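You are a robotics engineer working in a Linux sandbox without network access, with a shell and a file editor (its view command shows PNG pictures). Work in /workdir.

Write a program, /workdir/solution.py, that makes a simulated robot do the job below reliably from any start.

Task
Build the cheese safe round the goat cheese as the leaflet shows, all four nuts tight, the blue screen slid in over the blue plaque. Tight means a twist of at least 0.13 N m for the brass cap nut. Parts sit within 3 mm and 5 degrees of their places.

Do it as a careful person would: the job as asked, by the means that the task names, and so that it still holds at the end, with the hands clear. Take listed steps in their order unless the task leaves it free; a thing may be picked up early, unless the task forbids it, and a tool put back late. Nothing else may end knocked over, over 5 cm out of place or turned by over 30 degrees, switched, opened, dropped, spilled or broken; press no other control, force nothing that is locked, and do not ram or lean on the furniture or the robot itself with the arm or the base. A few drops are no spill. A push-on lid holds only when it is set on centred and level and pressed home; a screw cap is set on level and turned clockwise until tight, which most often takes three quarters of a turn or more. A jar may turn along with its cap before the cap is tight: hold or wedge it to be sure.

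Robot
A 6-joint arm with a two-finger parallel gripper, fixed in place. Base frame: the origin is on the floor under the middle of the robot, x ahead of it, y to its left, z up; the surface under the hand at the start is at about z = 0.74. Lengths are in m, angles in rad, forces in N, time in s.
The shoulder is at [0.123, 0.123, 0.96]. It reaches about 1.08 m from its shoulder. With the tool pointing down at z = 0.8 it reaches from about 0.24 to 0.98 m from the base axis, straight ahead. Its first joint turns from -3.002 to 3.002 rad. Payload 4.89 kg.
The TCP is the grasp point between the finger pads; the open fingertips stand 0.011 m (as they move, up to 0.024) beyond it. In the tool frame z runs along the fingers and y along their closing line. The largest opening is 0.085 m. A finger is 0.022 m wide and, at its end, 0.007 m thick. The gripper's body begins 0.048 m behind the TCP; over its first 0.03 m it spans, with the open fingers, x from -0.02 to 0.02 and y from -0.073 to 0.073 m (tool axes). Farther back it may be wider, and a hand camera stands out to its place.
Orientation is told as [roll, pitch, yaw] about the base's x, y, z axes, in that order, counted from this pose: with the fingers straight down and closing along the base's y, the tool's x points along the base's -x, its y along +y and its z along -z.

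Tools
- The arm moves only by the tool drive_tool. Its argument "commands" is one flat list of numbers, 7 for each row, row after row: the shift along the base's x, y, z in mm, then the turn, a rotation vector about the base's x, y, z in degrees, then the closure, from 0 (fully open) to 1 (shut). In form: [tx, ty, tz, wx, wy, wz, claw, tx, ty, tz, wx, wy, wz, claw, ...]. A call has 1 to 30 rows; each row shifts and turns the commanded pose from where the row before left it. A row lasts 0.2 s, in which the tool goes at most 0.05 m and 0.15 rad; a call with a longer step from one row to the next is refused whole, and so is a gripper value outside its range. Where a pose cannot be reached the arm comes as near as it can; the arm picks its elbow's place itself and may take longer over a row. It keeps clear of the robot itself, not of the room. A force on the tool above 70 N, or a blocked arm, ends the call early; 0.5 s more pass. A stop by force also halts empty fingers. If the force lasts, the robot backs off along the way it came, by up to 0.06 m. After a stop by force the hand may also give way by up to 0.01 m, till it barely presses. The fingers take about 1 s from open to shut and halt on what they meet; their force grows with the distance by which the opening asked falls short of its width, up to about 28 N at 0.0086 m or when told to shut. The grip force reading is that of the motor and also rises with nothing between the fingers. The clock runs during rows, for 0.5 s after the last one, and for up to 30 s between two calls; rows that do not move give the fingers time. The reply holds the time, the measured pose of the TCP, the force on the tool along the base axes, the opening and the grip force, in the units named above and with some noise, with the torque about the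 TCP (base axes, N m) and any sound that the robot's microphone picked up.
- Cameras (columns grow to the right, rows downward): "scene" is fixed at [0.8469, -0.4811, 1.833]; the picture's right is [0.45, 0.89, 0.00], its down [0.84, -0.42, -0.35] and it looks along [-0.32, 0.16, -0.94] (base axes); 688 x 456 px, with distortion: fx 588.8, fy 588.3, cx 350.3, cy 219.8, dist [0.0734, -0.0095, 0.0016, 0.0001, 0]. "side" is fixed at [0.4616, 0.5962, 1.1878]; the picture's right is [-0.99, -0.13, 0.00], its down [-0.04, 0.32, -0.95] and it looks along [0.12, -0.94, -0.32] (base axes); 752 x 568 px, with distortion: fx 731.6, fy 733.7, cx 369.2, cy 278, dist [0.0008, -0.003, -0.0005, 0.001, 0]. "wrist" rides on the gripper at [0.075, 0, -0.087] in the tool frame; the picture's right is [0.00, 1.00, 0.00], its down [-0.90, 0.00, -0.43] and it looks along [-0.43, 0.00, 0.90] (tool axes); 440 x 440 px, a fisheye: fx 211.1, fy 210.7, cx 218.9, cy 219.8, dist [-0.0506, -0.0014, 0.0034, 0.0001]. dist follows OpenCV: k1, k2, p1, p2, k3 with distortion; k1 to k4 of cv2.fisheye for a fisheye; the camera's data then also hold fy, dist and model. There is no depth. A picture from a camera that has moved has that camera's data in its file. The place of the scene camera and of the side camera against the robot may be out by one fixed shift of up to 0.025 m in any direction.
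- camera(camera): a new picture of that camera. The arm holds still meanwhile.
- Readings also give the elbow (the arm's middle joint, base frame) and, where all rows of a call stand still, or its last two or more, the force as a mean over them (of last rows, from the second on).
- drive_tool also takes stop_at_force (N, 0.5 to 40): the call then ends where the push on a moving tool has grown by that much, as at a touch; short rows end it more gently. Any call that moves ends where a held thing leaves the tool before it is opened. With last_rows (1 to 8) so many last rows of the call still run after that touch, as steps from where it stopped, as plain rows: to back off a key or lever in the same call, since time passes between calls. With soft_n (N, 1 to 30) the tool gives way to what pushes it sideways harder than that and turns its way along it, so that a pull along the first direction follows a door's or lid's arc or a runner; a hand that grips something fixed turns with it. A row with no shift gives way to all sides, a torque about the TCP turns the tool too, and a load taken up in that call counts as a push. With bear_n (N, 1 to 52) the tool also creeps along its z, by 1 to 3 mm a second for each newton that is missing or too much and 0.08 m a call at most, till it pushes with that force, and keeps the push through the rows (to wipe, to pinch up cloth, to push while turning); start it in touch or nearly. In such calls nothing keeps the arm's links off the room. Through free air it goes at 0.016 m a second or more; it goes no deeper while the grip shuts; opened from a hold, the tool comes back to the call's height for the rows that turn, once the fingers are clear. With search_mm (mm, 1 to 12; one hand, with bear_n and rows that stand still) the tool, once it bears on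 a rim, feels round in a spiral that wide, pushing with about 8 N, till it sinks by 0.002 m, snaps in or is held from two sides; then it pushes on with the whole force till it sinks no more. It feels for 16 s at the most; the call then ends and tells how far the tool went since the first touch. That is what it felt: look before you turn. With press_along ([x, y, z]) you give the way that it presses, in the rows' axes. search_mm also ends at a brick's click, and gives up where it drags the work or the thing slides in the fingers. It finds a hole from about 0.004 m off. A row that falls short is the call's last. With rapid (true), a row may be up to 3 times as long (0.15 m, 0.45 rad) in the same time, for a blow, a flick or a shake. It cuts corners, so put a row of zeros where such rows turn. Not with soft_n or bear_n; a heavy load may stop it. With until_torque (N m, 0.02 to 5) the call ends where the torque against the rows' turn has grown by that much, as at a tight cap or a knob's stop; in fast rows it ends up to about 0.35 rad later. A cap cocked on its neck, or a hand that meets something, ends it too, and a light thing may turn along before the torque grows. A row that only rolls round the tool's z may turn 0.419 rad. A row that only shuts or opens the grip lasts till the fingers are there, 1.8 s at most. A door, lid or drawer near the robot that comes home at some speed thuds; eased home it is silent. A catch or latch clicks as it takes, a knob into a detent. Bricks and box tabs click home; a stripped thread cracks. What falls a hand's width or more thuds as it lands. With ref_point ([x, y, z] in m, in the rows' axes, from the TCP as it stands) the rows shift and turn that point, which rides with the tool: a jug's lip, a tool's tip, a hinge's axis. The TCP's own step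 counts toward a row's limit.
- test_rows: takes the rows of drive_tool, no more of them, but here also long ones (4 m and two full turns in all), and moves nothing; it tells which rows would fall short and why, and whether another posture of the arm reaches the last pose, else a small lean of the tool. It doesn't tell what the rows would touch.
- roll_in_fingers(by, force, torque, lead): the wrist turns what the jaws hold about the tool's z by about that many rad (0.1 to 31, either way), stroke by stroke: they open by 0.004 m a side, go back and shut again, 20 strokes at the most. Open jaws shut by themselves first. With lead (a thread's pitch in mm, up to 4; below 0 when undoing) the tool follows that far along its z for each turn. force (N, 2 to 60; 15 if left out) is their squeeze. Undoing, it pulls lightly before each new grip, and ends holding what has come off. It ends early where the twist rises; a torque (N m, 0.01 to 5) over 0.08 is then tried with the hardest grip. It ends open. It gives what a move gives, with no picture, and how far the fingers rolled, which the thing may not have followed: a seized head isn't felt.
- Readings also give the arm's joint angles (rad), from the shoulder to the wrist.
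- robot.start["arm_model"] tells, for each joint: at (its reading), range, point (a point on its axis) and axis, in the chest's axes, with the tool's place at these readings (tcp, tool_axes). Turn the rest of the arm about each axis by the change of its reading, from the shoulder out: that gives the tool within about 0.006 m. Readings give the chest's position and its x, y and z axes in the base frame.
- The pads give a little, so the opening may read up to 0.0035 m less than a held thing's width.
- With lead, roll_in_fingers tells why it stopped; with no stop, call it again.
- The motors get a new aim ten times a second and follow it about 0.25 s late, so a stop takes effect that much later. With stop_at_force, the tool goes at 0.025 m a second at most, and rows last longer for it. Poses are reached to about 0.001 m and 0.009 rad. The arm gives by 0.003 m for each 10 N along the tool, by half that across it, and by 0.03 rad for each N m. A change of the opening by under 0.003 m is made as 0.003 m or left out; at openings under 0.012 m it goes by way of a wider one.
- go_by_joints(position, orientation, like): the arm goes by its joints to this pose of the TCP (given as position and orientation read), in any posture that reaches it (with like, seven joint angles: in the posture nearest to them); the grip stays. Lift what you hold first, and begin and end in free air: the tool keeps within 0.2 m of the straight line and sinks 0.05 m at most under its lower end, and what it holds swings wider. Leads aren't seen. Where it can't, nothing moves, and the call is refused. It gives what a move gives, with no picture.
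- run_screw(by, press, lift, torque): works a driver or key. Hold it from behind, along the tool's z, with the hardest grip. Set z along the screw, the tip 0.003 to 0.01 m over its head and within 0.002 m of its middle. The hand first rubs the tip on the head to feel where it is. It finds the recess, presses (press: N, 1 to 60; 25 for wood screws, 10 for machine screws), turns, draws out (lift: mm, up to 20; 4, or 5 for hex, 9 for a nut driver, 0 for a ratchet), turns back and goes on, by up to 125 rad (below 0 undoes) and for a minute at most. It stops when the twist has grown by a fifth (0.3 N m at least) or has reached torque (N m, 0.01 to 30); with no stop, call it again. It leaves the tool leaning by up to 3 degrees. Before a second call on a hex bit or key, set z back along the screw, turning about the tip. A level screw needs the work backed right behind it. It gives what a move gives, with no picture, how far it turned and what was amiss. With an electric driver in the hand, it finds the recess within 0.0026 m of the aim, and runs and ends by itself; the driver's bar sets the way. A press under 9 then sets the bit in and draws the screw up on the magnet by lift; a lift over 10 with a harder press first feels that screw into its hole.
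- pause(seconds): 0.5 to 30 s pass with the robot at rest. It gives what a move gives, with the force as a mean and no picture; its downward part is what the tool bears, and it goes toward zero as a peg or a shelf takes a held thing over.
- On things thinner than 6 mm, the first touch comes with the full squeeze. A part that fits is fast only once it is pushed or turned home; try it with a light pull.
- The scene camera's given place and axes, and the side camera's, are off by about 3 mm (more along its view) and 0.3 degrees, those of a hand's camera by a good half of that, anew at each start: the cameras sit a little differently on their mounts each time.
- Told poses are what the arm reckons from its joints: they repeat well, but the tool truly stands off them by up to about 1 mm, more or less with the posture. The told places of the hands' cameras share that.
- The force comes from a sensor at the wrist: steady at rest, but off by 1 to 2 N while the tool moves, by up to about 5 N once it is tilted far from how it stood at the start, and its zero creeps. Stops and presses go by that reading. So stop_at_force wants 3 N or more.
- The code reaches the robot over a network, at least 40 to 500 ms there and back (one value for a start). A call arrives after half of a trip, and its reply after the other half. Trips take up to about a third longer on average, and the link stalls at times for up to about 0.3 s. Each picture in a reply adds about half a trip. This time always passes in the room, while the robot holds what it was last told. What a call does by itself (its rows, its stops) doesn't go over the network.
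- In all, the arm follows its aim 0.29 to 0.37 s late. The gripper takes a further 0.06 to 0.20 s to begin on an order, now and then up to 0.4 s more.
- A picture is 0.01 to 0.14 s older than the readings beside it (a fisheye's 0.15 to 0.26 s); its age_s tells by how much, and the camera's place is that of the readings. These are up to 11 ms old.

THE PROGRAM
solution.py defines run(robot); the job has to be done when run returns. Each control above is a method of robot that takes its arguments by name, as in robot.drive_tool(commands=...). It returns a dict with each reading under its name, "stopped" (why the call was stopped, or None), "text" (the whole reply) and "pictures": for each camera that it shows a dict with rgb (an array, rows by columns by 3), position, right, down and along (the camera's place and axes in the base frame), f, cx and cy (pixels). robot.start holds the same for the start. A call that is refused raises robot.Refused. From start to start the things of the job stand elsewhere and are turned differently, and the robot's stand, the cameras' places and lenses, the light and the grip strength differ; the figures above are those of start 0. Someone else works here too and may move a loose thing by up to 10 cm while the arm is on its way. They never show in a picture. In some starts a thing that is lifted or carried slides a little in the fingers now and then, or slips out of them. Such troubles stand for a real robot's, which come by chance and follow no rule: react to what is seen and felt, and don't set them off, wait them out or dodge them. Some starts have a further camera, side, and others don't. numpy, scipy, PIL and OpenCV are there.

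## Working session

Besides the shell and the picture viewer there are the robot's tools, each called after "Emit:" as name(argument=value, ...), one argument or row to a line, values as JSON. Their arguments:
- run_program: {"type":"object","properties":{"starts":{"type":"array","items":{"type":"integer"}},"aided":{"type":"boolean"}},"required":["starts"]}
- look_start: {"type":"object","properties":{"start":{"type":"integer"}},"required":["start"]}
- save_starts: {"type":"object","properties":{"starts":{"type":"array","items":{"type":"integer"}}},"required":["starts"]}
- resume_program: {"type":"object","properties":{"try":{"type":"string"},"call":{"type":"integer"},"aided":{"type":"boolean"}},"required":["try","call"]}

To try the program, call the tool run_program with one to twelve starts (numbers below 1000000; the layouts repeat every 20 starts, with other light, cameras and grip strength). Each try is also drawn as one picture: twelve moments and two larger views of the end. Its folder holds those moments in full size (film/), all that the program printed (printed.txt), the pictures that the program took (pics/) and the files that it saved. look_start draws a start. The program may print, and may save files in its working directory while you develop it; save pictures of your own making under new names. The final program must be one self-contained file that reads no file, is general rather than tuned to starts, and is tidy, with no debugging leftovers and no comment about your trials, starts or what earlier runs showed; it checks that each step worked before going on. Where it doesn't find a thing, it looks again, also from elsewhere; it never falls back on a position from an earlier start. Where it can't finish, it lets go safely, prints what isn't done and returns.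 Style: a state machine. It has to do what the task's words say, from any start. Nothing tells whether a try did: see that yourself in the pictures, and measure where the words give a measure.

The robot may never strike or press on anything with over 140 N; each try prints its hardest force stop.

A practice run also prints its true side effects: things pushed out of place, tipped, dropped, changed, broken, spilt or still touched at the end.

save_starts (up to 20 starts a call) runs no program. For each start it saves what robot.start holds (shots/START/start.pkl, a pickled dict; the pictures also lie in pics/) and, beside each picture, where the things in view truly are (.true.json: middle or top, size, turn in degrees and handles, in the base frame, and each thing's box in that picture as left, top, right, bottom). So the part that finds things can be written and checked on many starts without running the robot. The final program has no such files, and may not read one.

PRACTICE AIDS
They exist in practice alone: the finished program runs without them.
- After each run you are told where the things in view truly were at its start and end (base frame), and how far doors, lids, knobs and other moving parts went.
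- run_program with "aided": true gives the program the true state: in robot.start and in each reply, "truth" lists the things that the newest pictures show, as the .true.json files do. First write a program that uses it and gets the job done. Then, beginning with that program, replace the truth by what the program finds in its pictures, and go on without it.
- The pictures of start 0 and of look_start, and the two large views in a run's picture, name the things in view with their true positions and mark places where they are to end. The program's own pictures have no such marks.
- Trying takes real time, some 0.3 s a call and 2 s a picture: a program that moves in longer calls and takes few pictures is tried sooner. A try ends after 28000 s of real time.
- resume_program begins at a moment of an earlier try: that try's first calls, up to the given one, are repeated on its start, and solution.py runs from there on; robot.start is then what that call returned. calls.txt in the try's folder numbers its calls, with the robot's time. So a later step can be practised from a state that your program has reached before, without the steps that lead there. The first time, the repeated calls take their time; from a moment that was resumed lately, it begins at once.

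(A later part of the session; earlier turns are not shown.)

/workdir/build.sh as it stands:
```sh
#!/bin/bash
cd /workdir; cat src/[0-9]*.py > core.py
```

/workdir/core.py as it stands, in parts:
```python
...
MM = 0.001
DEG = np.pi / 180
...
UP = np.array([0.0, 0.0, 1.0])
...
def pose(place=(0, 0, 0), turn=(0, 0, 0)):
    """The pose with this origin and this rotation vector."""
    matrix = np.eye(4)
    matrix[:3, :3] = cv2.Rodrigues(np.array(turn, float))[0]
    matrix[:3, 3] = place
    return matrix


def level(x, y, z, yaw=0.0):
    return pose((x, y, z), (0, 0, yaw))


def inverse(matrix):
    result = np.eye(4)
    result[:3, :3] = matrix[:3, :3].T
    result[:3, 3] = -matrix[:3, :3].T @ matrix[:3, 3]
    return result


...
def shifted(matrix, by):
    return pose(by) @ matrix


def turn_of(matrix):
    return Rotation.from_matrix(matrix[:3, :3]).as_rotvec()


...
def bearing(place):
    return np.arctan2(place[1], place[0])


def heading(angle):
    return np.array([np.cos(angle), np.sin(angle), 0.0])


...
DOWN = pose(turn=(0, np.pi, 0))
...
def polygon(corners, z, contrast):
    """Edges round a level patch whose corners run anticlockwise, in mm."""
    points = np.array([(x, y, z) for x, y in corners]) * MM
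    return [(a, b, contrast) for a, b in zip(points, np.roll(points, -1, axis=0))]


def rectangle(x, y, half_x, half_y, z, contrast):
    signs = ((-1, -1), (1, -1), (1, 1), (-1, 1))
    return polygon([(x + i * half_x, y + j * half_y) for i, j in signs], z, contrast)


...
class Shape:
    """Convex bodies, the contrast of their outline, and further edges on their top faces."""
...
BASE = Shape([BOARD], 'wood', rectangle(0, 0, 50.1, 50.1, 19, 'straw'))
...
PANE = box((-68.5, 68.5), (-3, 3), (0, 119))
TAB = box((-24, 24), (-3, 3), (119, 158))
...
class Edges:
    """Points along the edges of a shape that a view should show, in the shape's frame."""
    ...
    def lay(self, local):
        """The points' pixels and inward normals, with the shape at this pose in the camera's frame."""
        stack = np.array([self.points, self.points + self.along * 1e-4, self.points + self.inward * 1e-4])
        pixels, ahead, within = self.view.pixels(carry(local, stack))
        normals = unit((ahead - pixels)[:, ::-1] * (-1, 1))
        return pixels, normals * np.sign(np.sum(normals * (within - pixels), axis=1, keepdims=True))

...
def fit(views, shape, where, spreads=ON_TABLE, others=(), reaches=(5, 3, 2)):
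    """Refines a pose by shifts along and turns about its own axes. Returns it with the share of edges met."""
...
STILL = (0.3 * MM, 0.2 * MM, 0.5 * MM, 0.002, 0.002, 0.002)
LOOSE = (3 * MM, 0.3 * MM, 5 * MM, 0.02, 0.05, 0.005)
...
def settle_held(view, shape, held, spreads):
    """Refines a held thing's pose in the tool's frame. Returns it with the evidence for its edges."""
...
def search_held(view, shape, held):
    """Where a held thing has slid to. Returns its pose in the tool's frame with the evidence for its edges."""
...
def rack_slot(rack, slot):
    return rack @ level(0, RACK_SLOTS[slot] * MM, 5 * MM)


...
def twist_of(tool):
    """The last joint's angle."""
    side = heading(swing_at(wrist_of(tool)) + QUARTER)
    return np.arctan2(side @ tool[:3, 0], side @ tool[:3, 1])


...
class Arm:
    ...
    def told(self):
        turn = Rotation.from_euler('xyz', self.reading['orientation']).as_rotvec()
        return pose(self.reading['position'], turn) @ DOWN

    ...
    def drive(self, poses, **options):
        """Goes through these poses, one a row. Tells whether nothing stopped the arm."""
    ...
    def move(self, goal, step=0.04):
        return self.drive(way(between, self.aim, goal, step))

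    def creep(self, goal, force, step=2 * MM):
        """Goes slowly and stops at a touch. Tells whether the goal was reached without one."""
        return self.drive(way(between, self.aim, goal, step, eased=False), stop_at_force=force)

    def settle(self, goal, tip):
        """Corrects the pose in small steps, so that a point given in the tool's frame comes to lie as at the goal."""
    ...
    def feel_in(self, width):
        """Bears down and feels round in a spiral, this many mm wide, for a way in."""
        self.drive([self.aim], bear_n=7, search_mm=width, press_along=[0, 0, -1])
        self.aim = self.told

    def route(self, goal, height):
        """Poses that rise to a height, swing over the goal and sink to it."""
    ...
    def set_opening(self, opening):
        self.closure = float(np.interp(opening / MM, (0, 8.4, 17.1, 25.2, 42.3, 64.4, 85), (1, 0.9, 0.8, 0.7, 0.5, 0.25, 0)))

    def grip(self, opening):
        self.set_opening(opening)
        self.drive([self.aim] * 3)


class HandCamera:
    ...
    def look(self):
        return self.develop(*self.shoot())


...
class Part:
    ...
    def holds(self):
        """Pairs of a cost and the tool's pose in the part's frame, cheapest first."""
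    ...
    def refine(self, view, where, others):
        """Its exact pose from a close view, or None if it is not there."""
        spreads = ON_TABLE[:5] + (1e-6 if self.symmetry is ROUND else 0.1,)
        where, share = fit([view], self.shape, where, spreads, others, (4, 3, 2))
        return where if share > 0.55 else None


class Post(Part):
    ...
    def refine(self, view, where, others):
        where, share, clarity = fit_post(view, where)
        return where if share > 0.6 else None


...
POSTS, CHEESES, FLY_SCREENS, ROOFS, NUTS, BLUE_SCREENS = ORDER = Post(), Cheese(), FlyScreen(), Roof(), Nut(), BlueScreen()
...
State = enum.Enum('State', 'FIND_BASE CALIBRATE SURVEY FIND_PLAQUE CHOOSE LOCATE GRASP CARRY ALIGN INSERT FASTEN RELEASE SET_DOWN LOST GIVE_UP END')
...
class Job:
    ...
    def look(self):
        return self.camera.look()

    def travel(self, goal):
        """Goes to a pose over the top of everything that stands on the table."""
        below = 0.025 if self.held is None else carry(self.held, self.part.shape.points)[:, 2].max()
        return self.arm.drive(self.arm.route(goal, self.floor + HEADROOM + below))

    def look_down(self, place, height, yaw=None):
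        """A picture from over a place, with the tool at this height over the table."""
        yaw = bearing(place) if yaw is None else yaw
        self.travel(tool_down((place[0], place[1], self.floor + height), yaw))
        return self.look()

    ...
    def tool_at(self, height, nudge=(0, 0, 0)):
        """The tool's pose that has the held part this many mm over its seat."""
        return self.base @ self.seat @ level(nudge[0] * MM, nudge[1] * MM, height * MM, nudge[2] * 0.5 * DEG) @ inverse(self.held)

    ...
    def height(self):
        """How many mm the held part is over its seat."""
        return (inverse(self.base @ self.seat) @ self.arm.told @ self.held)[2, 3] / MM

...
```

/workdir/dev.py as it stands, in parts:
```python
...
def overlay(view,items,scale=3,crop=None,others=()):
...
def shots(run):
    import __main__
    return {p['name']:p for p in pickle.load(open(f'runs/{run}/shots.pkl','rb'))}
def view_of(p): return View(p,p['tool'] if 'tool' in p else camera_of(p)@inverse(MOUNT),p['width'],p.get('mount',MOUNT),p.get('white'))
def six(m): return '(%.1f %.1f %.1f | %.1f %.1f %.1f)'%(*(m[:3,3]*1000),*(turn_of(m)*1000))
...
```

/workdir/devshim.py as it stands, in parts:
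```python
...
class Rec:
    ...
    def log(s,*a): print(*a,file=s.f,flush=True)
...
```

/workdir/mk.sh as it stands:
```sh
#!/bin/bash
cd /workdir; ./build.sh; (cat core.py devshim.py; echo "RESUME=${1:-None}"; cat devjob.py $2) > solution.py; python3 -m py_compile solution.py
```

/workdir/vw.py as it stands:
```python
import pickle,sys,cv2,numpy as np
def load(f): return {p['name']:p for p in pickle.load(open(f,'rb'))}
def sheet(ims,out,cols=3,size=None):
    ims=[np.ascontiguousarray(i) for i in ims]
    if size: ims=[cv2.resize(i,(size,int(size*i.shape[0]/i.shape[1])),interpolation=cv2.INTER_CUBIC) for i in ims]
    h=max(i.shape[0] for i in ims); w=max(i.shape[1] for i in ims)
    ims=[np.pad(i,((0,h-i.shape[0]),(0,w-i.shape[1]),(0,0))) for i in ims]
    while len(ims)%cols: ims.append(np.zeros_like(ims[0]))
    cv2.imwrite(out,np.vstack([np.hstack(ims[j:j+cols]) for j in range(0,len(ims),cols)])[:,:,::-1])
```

```bash
cd /workdir && cut -c1-330 runs/014_start2/log.txt
```

```text
== RELEASE:nut call 273 t 703
  #274 roll_  2 15 0.18 0.8 z 915.5 F [-0.01, 0.25, 0.73] w 27.9 0.1 fingers rolled: 0.017 | strokes: 2 | stopped: the twist at the wrist rose to the torque asked for
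 [-0.06, 0.0, 0.0] 715.6
[([0.329, -0.331, 0.898], -81.0, [0.887, 0.908])]
  #276 roll_  2 15 0.18 0.8 z 915.5 F [0.04, -0.05, 0.12] w 27.9 0.1 fingers rolled: 0.017 | strokes: 2 | stopped: the twist at the wrist rose to the torque asked for
 [-0.04, -0.02, -0.01] 727.6
[([0.329, -0.331, 0.898], -81.0, [0.887, 0.908])]
  #278 roll_  2 15 0.25 0.8 z 915.5 F [-0.34, -0.16, 0.44] w 28.3 0.0 fingers rolled: 0.017 | strokes: 2 | stopped: the twist at the wrist rose to the torque asked for
 2.185, 1.569, 0.332] | elbow: [0.062, 0.0159, 1.3849] | chest position: [0.0002, 0.0, 0.9601] | chest axes: [[1.0, 0.0, 0.0], [0.0, 1.0, 0.0], [0.0, 0.0, 1.0]] | fingers rolled: 0.017 | strokes: 2 | stopped: the twist at the wrist rose to the torque asked for [0.02, -0.05, -0.01] 740.1
[([0.329, -0.331, 0.898], -86.0, [0.887, 0.908])]
  #280 roll_  2 15 0.32 0.8 z 915.5 F [0.61, -0.53, 0.03] w 28.3 0.0 fingers rolled: 0.017 | strokes: 2 | stopped: the twist at the wrist rose to the torque asked for
 [0.05, 0.05, 0.0] 752.2
[([0.329, -0.331, 0.898], -86.0, [0.887, 0.908])]
  #282 roll_  2 15 0.4 0.8 z 915.1 F [0.35, -0.19, 0.18] w 28.3 0.1 fingers rolled: 2.007 | strokes: 2
 [0.0, 0.07, 0.0] 762.6
[([0.329, -0.331, 0.898], -87.0, [0.887, 0.908])]
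  #284 roll_  2 15 0.55 0.8 z 915.1 F [0.35, -0.38, 0.37] w 27.9 0.0 fingers rolled: 2.007 | strokes: 2
 [0.04, 0.01, -0.01] 785.4
[([0.329, -0.331, 0.898], -88.0, [0.887, 0.908])]
  #286 roll_  2 15 0.8 0.8 z 914.4 F [0.07, -0.61, 0.16] w 28.3 0.1 fingers rolled: 2.007 | strokes: 2
 [0.12, -0.01, -0.01] 807.6
[([0.329, -0.331, 0.898], -88.0, [0.887, 0.908])]
```

```bash
cd /workdir && ls -ld --time-style=full-iso runs/0{09,10,11,12,13,14}* | cut -c30-; cat > t_b.py <<'E'
from dev import *
ims=[]
for run,n in (('012_start2','192'),('012_start2','215'),('012_start2','203'),('009_start2','33'),('013_start2','240'),('013_start2','263')):
    p=shots(run)[n]; v=view_of(p)
    part=[q for q in ORDER if q.name==p['part']][0]
    hid=[(q.shape,p['base']@s) for q,f in zip(ORDER,p['fitted']) for s in f.values()]
    if p['held'] is not None: hid.append((part.shape,v.tool@p['held']))
    b,sh=fit([v],BASE,p['base'],(3*MM,3*MM,.5*MM,1e-6,1e-6,.03),hid,(4,3,2)); print(n,six(inverse(p['base'])@b),sh)
    ims.append(overlay(v,[(BASE,b)],2,None,hid)[80:700,130:750])
sheet(ims,'v/a.png',3,520)
E
python3 t_b.py
```

```text
 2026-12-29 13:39:16.967306259 +0000 runs/009_start1
 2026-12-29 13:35:51.567315033 +0000 runs/009_start2
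 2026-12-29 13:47:02.475286372 +0000 runs/010_start2
 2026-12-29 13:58:32.315256901 +0000 runs/011_start1
 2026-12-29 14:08:51.607230444 +0000 runs/012_start2
 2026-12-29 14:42:49.147143398 +0000 runs/013_start2
 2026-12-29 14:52:34.479118392 +0000 runs/014_start2
192 (2.2 0.6 0.0 | 0.0 -0.0 2.6) 1.0
215 (-0.1 -3.8 -0.1 | 0.0 -0.0 1.0) 0.9351351351351351Traceback (most recent call last):
  File "/workdir/t_b.py", line 4, in <module>
    p=shots(run)[n]; v=view_of(p)
      ~~~~~~~~~~^^^
KeyError: '203'
```

View /workdir/v/a.png

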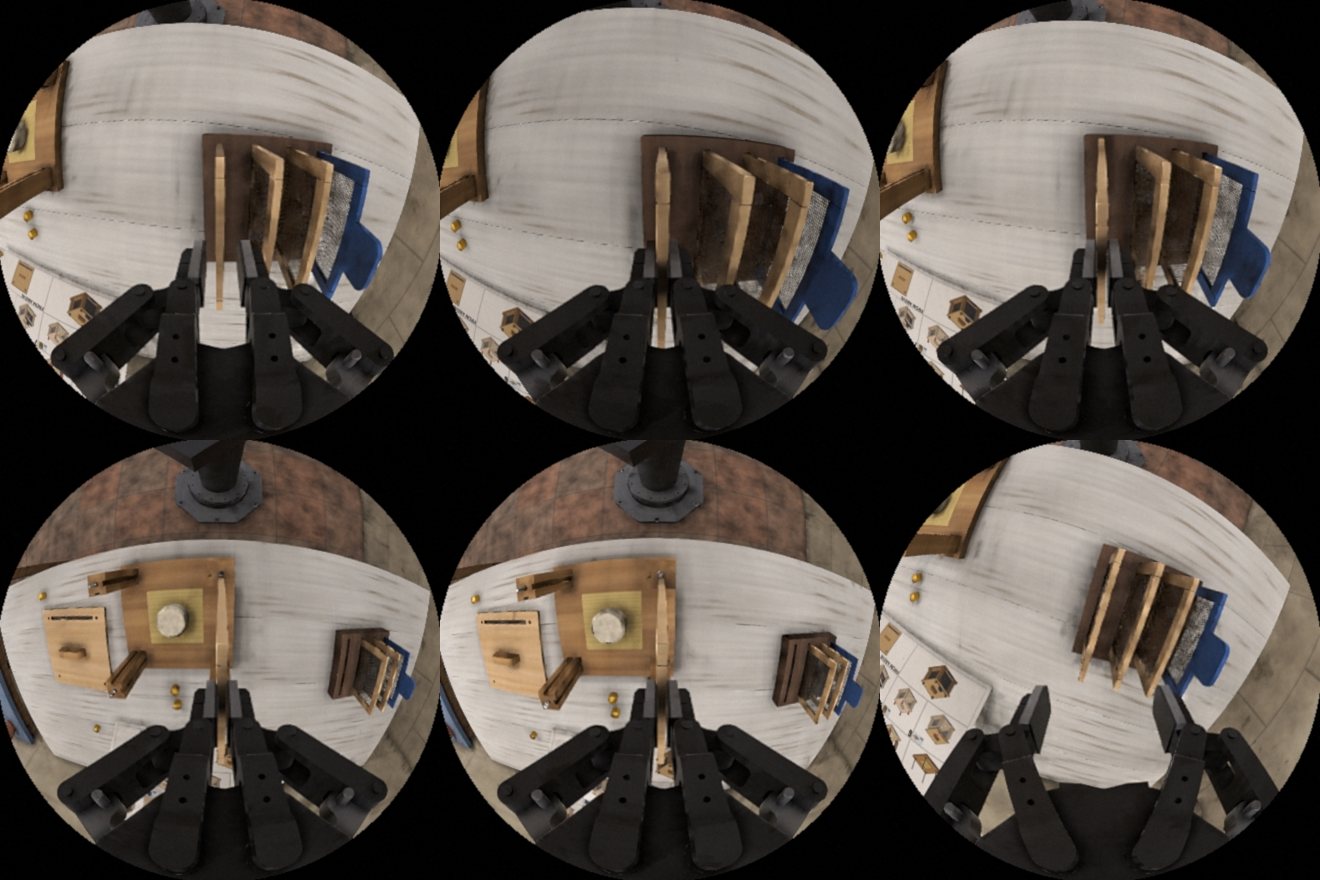

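```bash
cd /workdir && nproc && free -g | head -2 && cat > x2.py <<'E'
class X(DevJob):
    def choose(s):
        arm=s.arm; R=arm.robot; rnd=np.random.default_rng(int(s.base[0,3]*1e4))
        def lag(goal,extra):
            arm.drive(arm.route(goal,s.floor+0.36)+[goal]*extra); out=[]
            for k in range(3):
                v=s.look(); b,sh=fit([v],BASE,s.base,(3*MM,3*MM,.5*MM,1e-6,1e-6,.03),[] if s.held is None else [(s.part.shape,v.tool@s.held)],(4,3,2)); out.append(six(inverse(s.base)@b))
                if k==0: R.shots[-1]['label']=(s.held,nominal)
                if k<2: arm.reading=R.pause(seconds=0.5)
            R.log('LAG',extra,*out)
        def snap(): s.look(); R.shots[-1]['label']=(s.held,nominal)
        for part,slot in ((FLY_SCREENS,0),(BLUE_SCREENS,3)):
            s.part=part; s.where=rack_slot(s.rack,slot)
            for k in range(5):
                place=s.where[:3,3]
                s.where=part.refine(s.look_down(place+0.03*heading(bearing(place)),0.225),s.where,[])
                cost,hold=[h for h in part.holds() if h[0]<1][0]
                where=min((s.where@level(0,0,0,t) for t in part.symmetry),key=lambda w:abs(twist_of(w@hold)))
                nominal=inverse(hold)
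                dz=(0,3,8,14,18)[k]; dp=(0,1,4,7,12)[k]*rnd.choice([-1,1]); dx=(0,1,3,5,6)[k]*rnd.choice([-1,1])
                hold=hold@pose((dx*MM,0,-dz*MM))@pose((0,0,0.02),(0,dp*DEG,0))@pose((0,0,-0.02))
                arm.set_opening(19*MM); arm.drive(arm.route(shifted(where@hold,UP*0.044),0)+[shifted(where@hold,UP*0.044)]*2)
                where=part.refine(s.look(),where,[]); arm.creep(where@hold,6,5*MM); arm.grip(0)
                change=inverse(s.look().tool)@where@hold
                s.held=s.gripped=pose((change[0,3],0,change[2,3]),(0,turn_of(change)[1],0))@inverse(hold); R.shots[-1]['label']=(s.held,nominal)
                back=arm.aim
                arm.move(shifted(arm.aim,UP*0.035),0.012); snap()
                s.seat=part.seats[k%len(part.seats)]
                goal=min((s.base@s.seat@level(0,0,0.16,t)@inverse(s.held) for t in part.symmetry),key=lambda w:abs(twist_of(w)))
                lag(goal,k%3)
                s.travel(shifted(back,UP*0.04)); arm.settle(shifted(back,UP*0.04),s.held[:3,3]); snap()
                arm.creep(shifted(arm.aim,UP*-0.043),4,2*MM); arm.grip(19*MM); s.held=None
                arm.move(shifted(arm.aim,UP*0.04))
        return State.END
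DevJob=X
E
./mk.sh None x2.py
```

```text
2
               total        used        free      shared  buff/cache   available
Mem:               3           0           3           0           0           3
```

Emit:
run_program(
  starts=[3,4,5],
  aided=true,
)

```text
start 3: the program crashed; ended at 77 s after 42 calls; force stops 0; side effects: none; picture: runs/015_start3/film.png
truly, at the start (base frame, m): cheese safe base middle [0.481, -0.004, 0.817], turned -93.0 degrees; grooved post middle [0.673, -0.045, 0.802], turned 141.0 degrees; grooved post middle [0.555, 0.239, 0.802], turned -99.0 degrees; grooved post middle [0.522, 0.172, 0.802], turned -6.0 degrees; grooved post middle [0.696, 0.371, 0.802], turned -70.0 degrees; fly screen middle [0.457, 0.301, 0.805], turned 2.0 degrees; fly screen middle [0.456, 0.339, 0.805], turned 2.0 degrees; fly screen middle [0.455, 0.377, 0.805], turned 2.0 degrees; blue sliding screen middle [0.454, 0.415, 0.824], turned 2.0 degrees; slotted roof board middle [0.406, -0.256, 0.758], turned -179.0 degrees; dry goat cheese middle [0.482, -0.462, 0.756], turned -138.0 degrees; brass cap nut middle [0.613, -0.364, 0.751], turned 114.0 degrees; brass cap nut middle [0.631, -0.095, 0.751], turned -140.0 degrees; brass cap nut middle [0.597, -0.235, 0.751], turned -81.0 degrees; brass cap nut middle [0.671, -0.518, 0.751], turned 127.0 degrees; screen holder middle [0.456, 0.358, 0.756], turned -88.0 degrees
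truly, at the end (base frame, m): cheese safe base middle [0.481, -0.004, 0.817], turned -93.0 degrees; grooved post middle [0.673, -0.045, 0.802], turned 141.0 degrees; grooved post middle [0.555, 0.239, 0.802], turned -99.0 degrees; grooved post middle [0.522, 0.172, 0.802], turned -6.0 degrees; grooved post middle [0.696, 0.371, 0.802], turned -70.0 degrees; fly screen middle [0.46, 0.301, 0.818], turned 2.0 degrees; fly screen middle [0.456, 0.339, 0.805], turned 2.0 degrees; fly screen middle [0.455, 0.377, 0.805], turned 2.0 degrees; blue sliding screen middle [0.454, 0.415, 0.824], turned 2.0 degrees; slotted roof board middle [0.406, -0.256, 0.758], turned -179.0 degrees; dry goat cheese middle [0.482, -0.462, 0.756], turned -138.0 degrees; brass cap nut middle [0.613, -0.364, 0.751], turned 114.0 degrees; brass cap nut middle [0.631, -0.095, 0.751], turned -140.0 degrees; brass cap nut middle [0.597, -0.235, 0.751], turned -81.0 degrees; brass cap nut middle [0.671, -0.518, 0.751], turned 127.0 degrees; screen holder middle [0.456, 0.358, 0.756], turned -88.0 degrees
Traceback (most recent call last):
  File "solution.py", line 1483, in run
    while state is not State.END: state=job.step(state)
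                                        ~~~~~~~~^^^^^^^
  File "solution.py", line 1450, in step
    return super().step(state)
           ~~~~~~~~~~~~^^^^^^^
  File "solution.py", line 1125, in step
    return getattr(self, state.name.lower())()
           ~~~~~~~~~~~~~~~~~~~~~~~~~~~~~~~~~^^
  File "solution.py", line 1503, in choose
    where=min((s.where@level(0,0,0,t) for t in part.symmetry),key=lambda w:abs(twist_of(w@hold)))
  File "solution.py", line 1503, in <genexpr>
    where=min((s.where@level(0,0,0,t) for t in part.symmetry),key=lambda w:abs(twist_of(w@hold)))
               ~~~~~~~^~~~~~~~~~~~~~~
ValueError: matmul: Input operand 0 does not have enough dimensions (has 0, gufunc core with signature (n?,k),(k,m?)->(n?,m?) requires 1)

start 4: the program crashed; ended at 99 s after 55 calls; force stops 0; side effects: none; picture: runs/015_start4/film.png
truly, at the start (base frame, m): cheese safe base middle [0.428, -0.361, 0.817], turned 47.0 degrees; grooved post middle [0.532, -0.243, 0.802], turned -144.0 degrees; grooved post middle [0.867, -0.093, 0.802], turned 104.0 degrees; grooved post middle [0.709, -0.386, 0.802], turned -96.0 degrees; grooved post middle [0.549, -0.501, 0.802], turned -4.0 degrees; fly screen middle [0.598, -0.168, 0.805], turned -36.0 degrees; fly screen middle [0.62, -0.137, 0.805], turned -36.0 degrees; fly screen middle [0.642, -0.106, 0.805], turned -36.0 degrees; blue sliding screen middle [0.665, -0.075, 0.824], turned -36.0 degrees; slotted roof board middle [0.201, -0.518, 0.758], turned -137.0 degrees; dry goat cheese middle [0.272, -0.695, 0.756], turned -97.0 degrees; brass cap nut middle [0.389, -0.535, 0.751], turned 19.0 degrees; brass cap nut middle [0.478, -0.525, 0.751], turned -46.0 degrees; brass cap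 nut middle [0.489, -0.601, 0.751], turned 146.0 degrees; brass cap nut middle [0.098, -0.755, 0.751], turned 131.0 degrees; screen holder middle [0.631, -0.122, 0.756], turned -126.0 degrees
truly, at the end (base frame, m): cheese safe base middle [0.428, -0.361, 0.817], turned 47.0 degrees; grooved post middle [0.532, -0.243, 0.802], turned -144.0 degrees; grooved post middle [0.867, -0.093, 0.802], turned 104.0 degrees; grooved post middle [0.709, -0.386, 0.802], turned -96.0 degrees; grooved post middle [0.549, -0.501, 0.802], turned -4.0 degrees; fly screen middle [0.597, -0.167, 0.818], turned -36.0 degrees; fly screen middle [0.62, -0.137, 0.805], turned -36.0 degrees; fly screen middle [0.642, -0.106, 0.805], turned -36.0 degrees; blue sliding screen middle [0.665, -0.075, 0.824], turned -36.0 degrees; slotted roof board middle [0.201, -0.518, 0.758], turned -137.0 degrees; dry goat cheese middle [0.272, -0.695, 0.756], turned -97.0 degrees; brass cap nut middle [0.389, -0.535, 0.751], turned 19.0 degrees; brass cap nut middle [0.478, -0.525, 0.751], turned -46.0 degrees; brass cap nut middle [0.489, -0.601, 0.751], turned 146.0 degrees; brass cap nut middle [0.098, -0.755, 0.751], turned 131.0 degrees; screen holder middle [0.631, -0.122, 0.756], turned -126.0 degrees
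Traceback (most recent call last):
  File "solution.py", line 1483, in run
    while state is not State.END: state=job.step(state)
                                        ~~~~~~~~^^^^^^^
  File "solution.py", line 1450, in step
    return super().step(state)
           ~~~~~~~~~~~~^^^^^^^
  File "solution.py", line 1125, in step
    return getattr(self, state.name.lower())()
           ~~~~~~~~~~~~~~~~~~~~~~~~~~~~~~~~~^^
  File "solution.py", line 1508, in choose
    where=part.refine(s.look(),where,[]); arm.creep(where@hold,6,5*MM); arm.grip(0)
                                                    ~~~~~^~~~~
ValueError: matmul: Input operand 0 does not have enough dimensions (has 0, gufunc core with signature (n?,k),(k,m?)->(n?,m?) requires 1)

start 5: the program ran to its end; ended at 451 s after 234 calls; force stops 0; side effects: none; picture: runs/015_start5/film.png
truly, at the start (base frame, m): cheese safe base middle [0.507, -0.387, 0.817], turned 131.0 degrees; grooved post middle [0.631, -0.29, 0.802], turned 116.0 degrees; grooved post middle [0.669, -0.499, 0.802], turned -132.0 degrees; grooved post middle [0.883, -0.216, 0.802], turned 47.0 degrees; grooved post middle [0.708, -0.296, 0.802], turned 80.0 degrees; fly screen middle [0.698, -0.16, 0.805], turned -21.0 degrees; fly screen middle [0.711, -0.124, 0.805], turned -21.0 degrees; fly screen middle [0.725, -0.089, 0.805], turned -21.0 degrees; blue sliding screen middle [0.738, -0.053, 0.824], turned -21.0 degrees; slotted roof board middle [0.351, -0.585, 0.758], turned -134.0 degrees; dry goat cheese middle [0.122, -0.713, 0.756], turned 175.0 degrees; brass cap nut middle [0.344, -0.301, 0.751], turned -90.0 degrees; brass cap nut middle [0.556, -0.605, 0.751], turned 113.0 degrees;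 brass cap nut middle [0.212, -0.524, 0.751], turned -26.0 degrees; brass cap nut middle [0.463, -0.667, 0.751], turned -50.0 degrees; screen holder middle [0.718, -0.106, 0.756], turned -111.0 degrees
truly, at the end (base frame, m): cheese safe base middle [0.507, -0.387, 0.817], turned 131.0 degrees; grooved post middle [0.631, -0.29, 0.802], turned 116.0 degrees; grooved post middle [0.669, -0.499, 0.802], turned -132.0 degrees; grooved post middle [0.883, -0.216, 0.802], turned 47.0 degrees; grooved post middle [0.708, -0.296, 0.802], turned 80.0 degrees; fly screen middle [0.698, -0.16, 0.805], turned -21.0 degrees; fly screen middle [0.711, -0.124, 0.805], turned -21.0 degrees; fly screen middle [0.725, -0.089, 0.805], turned -21.0 degrees; blue sliding screen middle [0.739, -0.054, 0.824], turned -21.0 degrees; slotted roof board middle [0.351, -0.585, 0.758], turned -134.0 degrees; dry goat cheese middle [0.122, -0.713, 0.756], turned 175.0 degrees; brass cap nut middle [0.344, -0.301, 0.751], turned -90.0 degrees; brass cap nut middle [0.556, -0.605, 0.751], turned 113.0 degrees; brass cap nut middle [0.212, -0.524, 0.751], turned -26.0 degrees; brass cap nut middle [0.463, -0.667, 0.751], turned -50.0 degrees; screen holder middle [0.718, -0.107, 0.756], turned -111.0 degrees
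```

```bash
cd /workdir && grep -h 'LAG\|left the' runs/015_start*/log.txt | sed 's/ | [-0.]* [-0.]* / |/g'
```

```text
LAG 0 (0.1 -0.3 0.1 |-0.4) (0.0 -0.4 0.1 |-0.4) (-0.1 -0.3 0.1 |-0.1)
LAG 0 (0.0 -0.3 -0.2 |-0.6) (0.1 -0.2 -0.3 |-2.1) (0.0 -0.3 -0.2 |-2.1)
LAG 0 (0.2 -0.3 -0.0 |-0.1) (0.2 0.1 0.1 |-0.3) (0.2 -0.0 0.1 |-0.3)
LAG 1 (0.3 0.0 -0.0 |-0.2) (0.3 0.1 -0.1 |-1.2) (0.3 0.1 -0.1 |-0.9)
LAG 2 (0.1 0.5 -0.1 |-1.4) (0.2 0.4 -0.1 |-1.6) (0.2 0.5 -0.2 |-1.3)
LAG 0 (-0.0 -0.0 0.1 |-1.3) (-0.0 -0.1 0.0 |-1.8) (0.1 -0.1 0.0 |-1.0)
LAG 1 (-0.1 0.1 0.1 |-3.6) (-0.1 0.3 0.2 |-1.9) (-0.2 0.3 0.2 |-0.3)
LAG 0 (-0.0 0.4 -0.3 |-1.8) (0.0 0.4 -0.3 |-1.0) (0.1 0.4 -0.4 |-1.0)
LAG 1 (0.4 0.1 -0.1 |-0.9) (0.3 0.4 -0.1 |-0.7) (0.3 0.5 -0.1 |2.8)
LAG 2 (0.1 0.4 -0.2 |0.2) (0.1 0.3 -0.2 |0.3) (0.1 0.3 -0.2 |0.9)
LAG 0 (0.2 0.0 -0.2 |-1.4) (0.3 0.3 -0.3 |-2.4) (0.3 0.3 -0.2 |-2.1)
LAG 1 (0.1 0.5 -0.1 |0.9) (0.2 0.7 -0.1 |-0.5) (-0.0 0.5 -0.1 |-2.0)
```

```bash
cd /workdir && cat > t_b.py <<'E'
from dev import *
ims=[]
for run,n in (('012_start2','192'),('012_start2','195'),('012_start2','204'),('012_start2','215'),('009_start2','33'),('013_start2','240'),('013_start2','263'),('013_start2','260')):
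    p=shots(run)[n]; v=view_of(p)
    part=[q for q in ORDER if q.name==p['part']][0]
    hid=[(q.shape,p['base']@s) for q,f in zip(ORDER,p['fitted']) for s in f.values()]
    if p['held'] is not None: hid.append((part.shape,v.tool@p['held']))
    b,sh=fit([v],BASE,p['base'],(3*MM,3*MM,.5*MM,1e-6,1e-6,.03),hid,(4,3,2)); 
    r=p['last']; told=pose(r['position'],Rotation.from_euler('xyz',r['orientation']).as_rotvec())@DOWN
    print(n,six(inverse(p['base'])@b),'%.2f'%sh,'cam-told',six(inverse(told)@v.tool),'aim',six(inverse(p['aim'])@v.tool),p.get('age_s'),p['read'].get('time',0)-r['time'])
    if n not in('195','260'): ims.append(overlay(v,[(BASE,b)],2,None,hid)[80:700,130:750])
sheet(ims,'v/a.png',3,520)
E
python3 t_b.py
```

```text
192 (2.2 0.6 0.0 | 0.0 -0.0 2.6) 1.00 cam-told (0.2 -0.1 -0.4 | -2.9 -0.0 -0.4) aim (0.1 0.3 -0.0 | 0.7 -0.6 0.4) 0.216 -406.5
195 (-2.2 0.1 0.1 | -0.0 -0.0 1.7) 1.00 cam-told (-0.1 0.0 0.1 | -0.3 0.0 0.8) aim (0.2 0.2 0.1 | 1.3 -0.5 2.6) 0.211 -410.6
204 (0.3 3.1 -0.1 | 0.0 0.0 -0.9) 0.88 cam-told (-0.2 0.5 0.3 | -0.4 2.4 -0.7) aim (-0.2 0.6 0.5 | 1.0 3.8 1.0) 0.233 -432.9
215 (-0.1 -3.8 -0.1 | 0.0 -0.0 1.0) 0.94 cam-told (-0.1 0.3 0.0 | -0.5 0.4 0.6) aim (-0.7 0.5 0.5 | 3.2 -1.4 -2.2) 0.221 -453.5
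33 (1.9 -0.7 -0.3 | -0.0 -0.0 1.2) 1.00 cam-told (-0.2 0.4 -0.4 | -0.2 -0.7 0.8) aim (1.3 -0.7 0.1 | 3.8 -1.3 0.9) 0.234 -62.1
240 (0.0 0.0 0.0 | 0.0 0.0 0.0) 0.00 cam-told (-0.0 -0.2 -0.2 | 1.1 -1.0 1.0) aim (-0.2 0.1 0.1 | -0.2 -3.8 -3.0) 0.227 -501.5
263 (-0.3 0.3 0.0 | 0.0 0.0 -3.2) 1.00 cam-told (0.2 0.2 0.1 | -0.7 0.5 0.5) aim (0.2 0.3 -0.1 | -0.7 1.5 -0.7) 0.218 -540.7
260 (1.7 0.9 -0.0 | -0.0 -0.0 5.8) 0.95 cam-told (-0.2 -0.0 0.0 | -0.9 0.4 -0.5) aim (0.0 0.2 0.2 | -0.9 2.1 0.5) 0.237 -536.9
```

View /workdir/v/a.png

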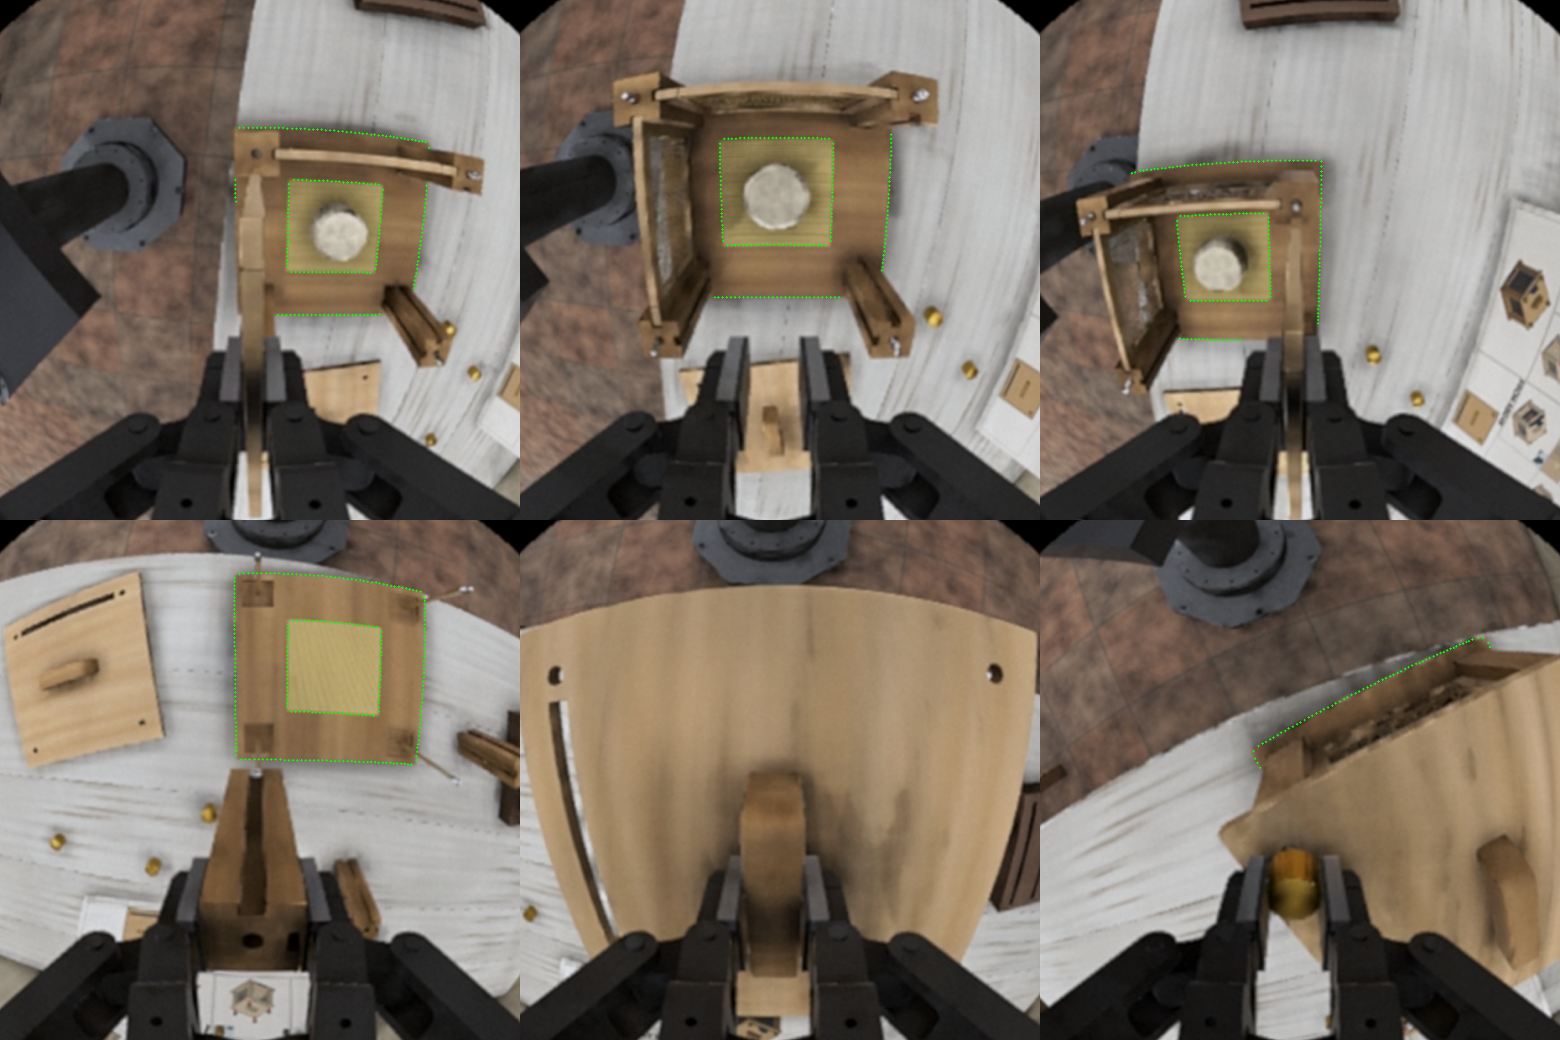

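```bash
cd /workdir && cat > t_s.py <<'E'
from dev import *
ims=[]
for p in shots('015_start5').values():
    if 'label' in p and p['held'] is not None:
        im=p['rgb'][110:370,200:244]; ims.append(cv2.resize(im,None,fx=2,fy=2,interpolation=cv2.INTER_CUBIC))
n=len(ims); h=n//2
cv2.imwrite('v/a.png',np.vstack([np.hstack(ims[:h]),np.hstack(ims[h:2*h])])[...,::-1]); print(n)
E
python3 t_s.py
```

```text
30
```

View /workdir/v/a.png

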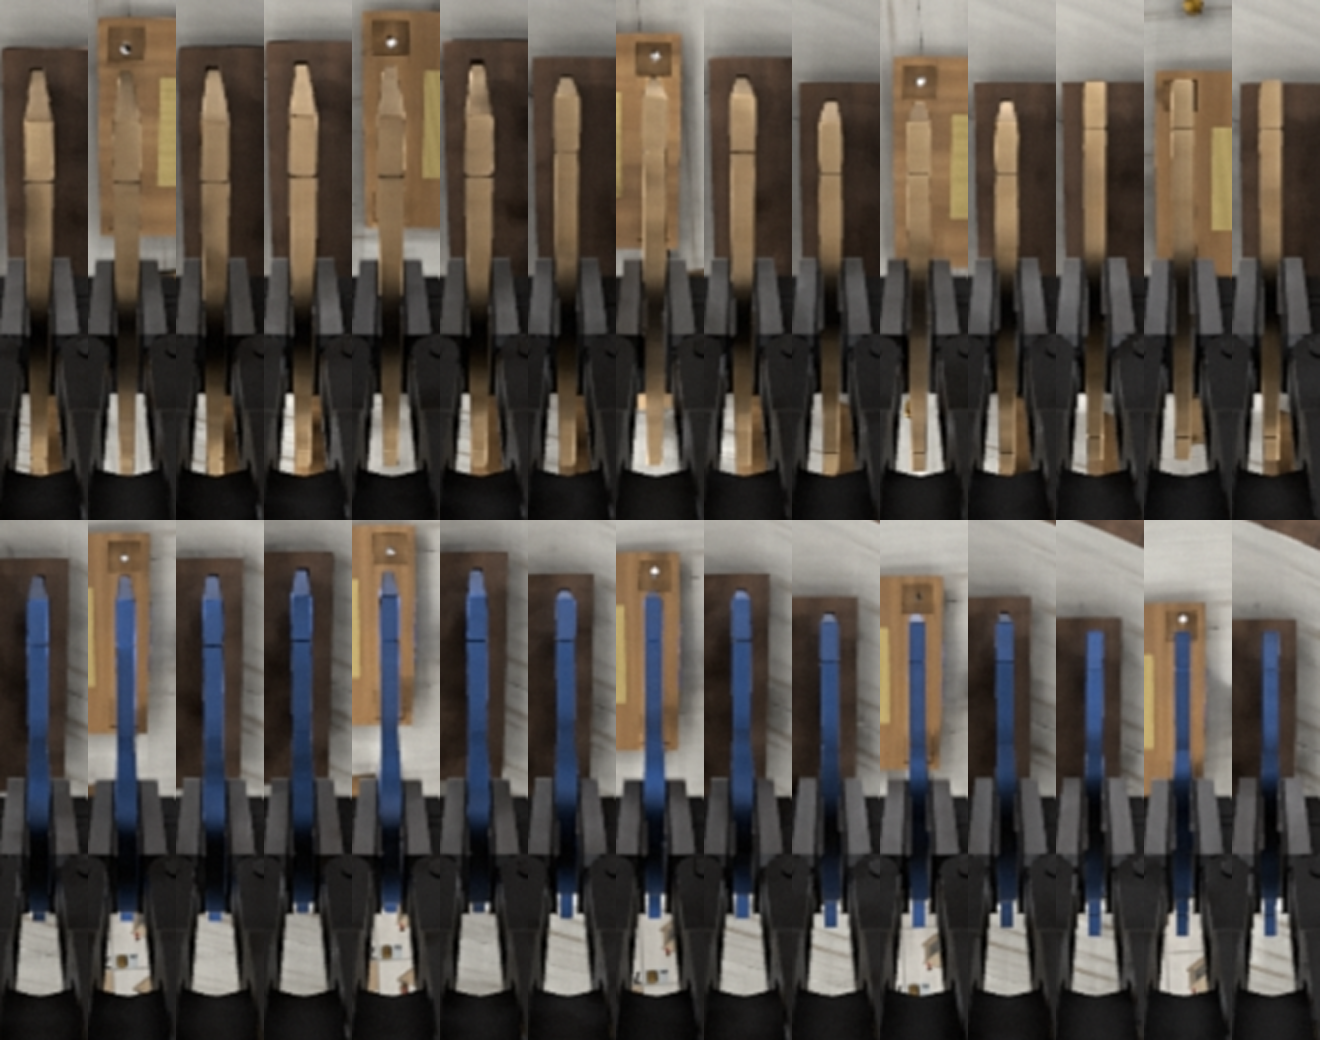

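```bash
cd /workdir && cat > t_s2.py <<'E'
from dev import *
import core,sys
def across(xs,z,c): return [e for x in xs for e in polygon(((x,-3),(x,3)) if x>0 else ((x,3),(x,-3)),z,c)[:1]]
K=int(sys.argv[1])
FLY=Shape([PANE],'any',rectangle(0,0,68.5,3,119,'any')+K*(across((-68.5,68.5),119,'any')+across((-68.6,68.6),0,'any')+across((-54.5,54.5),119,'any')))
BLUE=Shape([PANE,TAB],'blue',rectangle(0,0,68.5,3,119,'blue')[::2]+rectangle(0,0,14,3,158,'blue')[::2]+K*(across((-68.5,68.5),119,'any')+across((-68.6,68.6),0,'blue')+across((-54.5,54.5),119,'any')))
def score(self,local):
    pixels,normals=self.lay(local)
    steps=self.steps(pixels,normals,np.array([-.5,0.0,.5])).max(axis=1)
    return np.mean(np.clip(steps/0.12,-0.3,1))
if len(sys.argv)>2: Edges.score=score
for run in ('015_start5','015_start4'):
  for p in shots(run).values():
    if 'label' in p and p['held'] is not None:
        v=view_of(p); true,nom=p['label']; sh=FLY if p['part']=='fly screen' else BLUE
        a,ea=settle_held(v,sh,nom,STILL); b,eb=search_held(v,sh,nom); c,ec=settle_held(v,sh,true,LOOSE)
        f=lambda m:'(%5.1f %5.1f %4.0f)'%((m-true)[0,3]*1000,(m-true)[2,3]*1000,turn_of(m@inverse(true))[1]*1000)
        print(p['name'],p['part'][:3],'nom',f(nom),'%.2f'%ea,'search',f(b),'%.2f'%eb,'true',f(c),'%.2f'%ec)
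E
python3 t_s2.py 4 1
```

```text
35 fly nom (  0.1  -0.2    0) 0.99 search ( -1.9  18.5  -90) 0.75 true ( -0.2   5.6   10) 1.00
38 fly nom (  0.1  -0.2    0) 0.61 search ( 10.8  25.2  -18) 0.50 true (  0.2   3.8    8) 0.61
44 fly nom (  0.1  -0.2    0) 0.91 search ( -4.2  22.4 -108) 0.70 true (  0.4   1.1    2) 0.91
56 fly nom ( -2.5  -3.1  -16) 0.89 search ( -4.7  19.9 -118) 0.77 true (  0.3  -0.2   -0) 0.99
58 fly nom ( -2.5  -3.1  -16) 0.66 search ( 13.1   7.5    3) 0.76 true ( -0.9   0.4   -8) 0.83
64 fly nom ( -2.5  -3.1  -16) 0.72 search ( -1.4  18.6  -91) 0.73 true (  0.3   0.4    1) 0.93
76 fly nom (  4.6  -7.4   73) 0.64 search ( -0.4   5.0  -32) 0.89 true (  0.2  -0.4   -2) 0.82
79 fly nom (  4.6  -7.4   73) 0.54 search ( 14.2   7.1   14) 0.78 true ( -0.1   4.3    8) 0.75
86 fly nom (  4.6  -7.4   73) 0.65 search ( -0.3  -0.6   -4) 0.97 true ( -0.2  -0.0   -3) 0.97
98 fly nom ( 18.7 -11.2  122) 0.58 search ( -0.9   7.6  -41) 0.88 true (  0.4   0.2    7) 0.91
101 fly nom ( 18.7 -11.2  122) 0.61 search ( 20.4  -2.1   45) 0.78 true (  1.8  -3.3    9) 0.85
109 fly nom ( 18.7 -11.2  122) 0.61 search ( -1.2   9.7  -41) 0.88 true ( -0.2   3.8    4) 0.89
121 fly nom ( 17.5 -14.9  207) 0.61 search (  9.2   8.1   94) 1.00 true ( -2.1  -0.5  -13) 1.00
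123 fly nom ( 17.5 -14.9  207) 0.41 search ( 11.1   2.6   98) 0.79 true (  2.5  -3.3   19) 0.78
129 fly nom ( 17.5 -14.9  207) 0.56 search (  8.9  11.8   89) 0.87 true (  1.5  -2.4   13) 0.94
141 blu nom ( -0.6   0.2   -1) 0.91 search ( -0.5  23.1 -114) 0.65 true (  0.9   0.5    5) 0.90
143 blu nom ( -0.6   0.2   -1) 0.91 search ( 13.7  26.6   17) 0.87 true (  0.8  -1.9    4) 0.89
150 blu nom ( -0.6   0.2   -1) 0.92 search ( -0.5  25.6 -115) 0.74 true (  1.0   1.9    7) 0.97
162 blu nom ( -4.7  -3.0  -23) 0.75 search ( -4.6  26.8  -90) 0.74 true (  0.5   1.8    6) 0.99
164 blu nom ( -4.7  -3.0  -23) 0.84 search ( 14.2  24.1   17) 0.88 true ( -0.4  -0.8   -6) 0.94
171 blu nom ( -4.7  -3.0  -23) 0.76 search ( -5.3  28.9  -96) 0.81 true (  0.4   2.3    7) 0.99
183 blu nom (  6.9  -7.2   71) 0.81 search ( -0.9  -1.3    1) 0.99 true ( -0.6  -2.2  -12) 0.91
185 blu nom (  6.9  -7.2   71) 0.70 search (  7.2  25.1   -5) 0.77 true ( -1.9  -1.4  -21) 0.90
191 blu nom (  6.9  -7.2   71) 0.79 search ( -0.6  -1.5    1) 0.98 true ( -0.7  -2.1  -14) 0.92
203 blu nom ( 23.7 -11.2  122) 0.64 search (  0.2   2.5    3) 0.96 true (  0.7  -0.9    3) 1.00
205 blu nom ( 23.7 -11.2  122) 0.66 search ( -7.5   6.3  -51) 0.89 true (  0.2  -0.8   -1) 0.96
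211 blu nom ( 23.7 -11.2  122) 0.63 search (  0.7  -1.0    1) 1.00 true (  0.7  -1.0    1) 1.00
223 blu nom ( 37.1 -11.8  207) 0.59 search (  3.1  10.2   46) 0.89 true ( -0.8   0.2   -4) 0.92
225 blu nom ( 37.1 -11.8  207) 0.65 search (  6.1  17.6  -22) 0.73 true ( -4.2   0.8  -30) 0.87
231 blu nom ( 37.1 -11.8  207) 0.58 search (-17.1  -1.2 -146) 0.90 true ( -2.4   0.6  -16) 0.88
35 fly nom (  0.4   0.2    1) 0.88 search ( -0.6   9.0  -95) 0.86 true (  0.6   0.4    7) 0.88
37 fly nom (  0.4   0.2    1) 0.69 search ( 12.7  26.0   -2) 0.68 true (  0.1   0.0    4) 0.73
48 fly nom (  0.4   0.2    1) 0.78 search (  3.7   6.6  -77) 0.84 true (  0.2  -2.6   -2) 0.80
```

```bash
cd /workdir && grep '== INSERT:nut' runs/013_start2/log.txt | head -1; cat > x1.py <<'E'
class X(DevJob):
    def insert(s):
        arm=s.arm; R=arm.robot
        for dx,dy in ((0,0),(1,0),(2,0),(3,0),(5,0),(-1,0),(-2,0),(-3,0),(0,1),(0,2),(0,3),(0,-1),(0,-2),(0,-3),(-16,0),(3,2)):
            goal=shifted(s.tool_at(13),s.base[:3,:3]@(dx*MM,dy*MM,0))
            arm.move(goal); arm.settle(goal,s.held[:3,3]); arm.creep(shifted(arm.aim,UP*-0.016),4,0.8*MM)
            R.log('OFF',dx,dy,(inverse(s.base)@arm.told@s.held-s.seat)[:3,3]*1000-(s.seat[:3,3]*0),arm.reading['force'],arm.reading['text'].count('heard'))
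            if (dx,dy)==(3,2):
                arm.feel_in(3); R.log('OFF feel',(inverse(s.base)@arm.told@s.held-s.seat)[:3,3]*1000,arm.reading['time'])
                arm.feel_in(1.5); R.log('OFF feel',(inverse(s.base)@arm.told@s.held-s.seat)[:3,3]*1000,arm.reading['time'])
                s.look()
            arm.move(shifted(arm.aim,UP*(13-s.height())*MM),0.004)
        s.look()
        return State.END
DevJob=X
E
./mk.sh "('013_start2',265)" x1.py
```

```text
== INSERT:nut call 264 t 542
```

Emit:
resume_program(
  try="013_start2",
  call=265,
)

```text
start 2: the program crashed; ended at 543 s after 0 calls; force stops 0; side effects: cs nut2 is still touched; picture: runs/016_start2/film.png
truly, at the start (base frame, m): cheese safe base middle [0.448, -0.315, 0.817], turned -38.0 degrees; grooved post middle [0.647, -0.507, 0.802], turned 162.0 degrees; grooved post middle [0.619, -0.213, 0.802], turned 159.0 degrees; grooved post middle [0.671, -0.444, 0.802], turned 56.0 degrees; grooved post middle [0.516, -0.159, 0.802], turned 50.0 degrees; fly screen middle [0.696, -0.154, 0.805], turned -31.0 degrees; fly screen middle [0.716, -0.121, 0.805], turned -31.0 degrees; fly screen middle [0.735, -0.088, 0.805], turned -31.0 degrees; blue sliding screen middle [0.755, -0.056, 0.824], turned -31.0 degrees; slotted roof board middle [0.258, -0.547, 0.758], turned -120.0 degrees; dry goat cheese middle [0.134, -0.705, 0.756], turned 38.0 degrees; brass cap nut middle [0.397, -0.733, 0.751], turned -51.0 degrees; brass cap nut middle [0.5, -0.529, 0.751], turned -57.0 degrees; brass cap nut middle [0.083, -0.634, 0.751], turned -117.0 degrees; brass cap nut middle [0.512, -0.64, 0.751], turned 55.0 degrees
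truly, at the end (base frame, m): cheese safe base middle [0.442, -0.317, 0.817], turned -38.0 degrees; grooved post middle [0.427, -0.205, 0.816], turned -127.0 degrees; grooved post middle [0.554, -0.303, 0.816], turned 141.0 degrees; grooved post middle [0.33, -0.331, 0.816], turned -38.0 degrees; grooved post middle [0.456, -0.429, 0.816], turned 52.0 degrees; fly screen middle [0.49, -0.254, 0.818], turned -38.0 degrees; fly screen middle [0.379, -0.268, 0.818], turned -128.0 degrees; fly screen middle [0.504, -0.366, 0.818], turned -127.0 degrees; blue sliding screen middle [0.755, -0.056, 0.824], turned -31.0 degrees; slotted roof board middle [0.441, -0.317, 0.897], turned -37.0 degrees; dry goat cheese middle [0.442, -0.317, 0.774], turned 77.0 degrees; brass cap nut middle [0.397, -0.733, 0.751], turned -51.0 degrees; brass cap nut middle [0.5, -0.529, 0.751], turned -57.0 degrees; brass cap nut middle [0.33, -0.33, 0.905], turned -64.0 degrees; brass cap nut middle [0.512, -0.64, 0.751], turned 55.0 degrees
Traceback (most recent call last):
  File "solution.py", line 1481, in run
    R.n=RESUME[1]; state=job.restore(pickle.load(open('/workdir/runs/%s/states.pkl'%RESUME[0],'rb'))[R.n])
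                                     ~~~~~~~~~~~~~~~~~~~~~~~~~~~~~~~~~~~~~~~~~~~~~~~~~~~~~~~~~~~~~~~^^^^^
KeyError: 265
```

```bash
cd /workdir && grep 'OFF\|since' runs/016_start2/log.txt | cut -c1-250
```

```text
(no output)
```

```bash
cd /workdir && ./mk.sh "('013_start2',264)" x1.py
```

```text
(no output)
```

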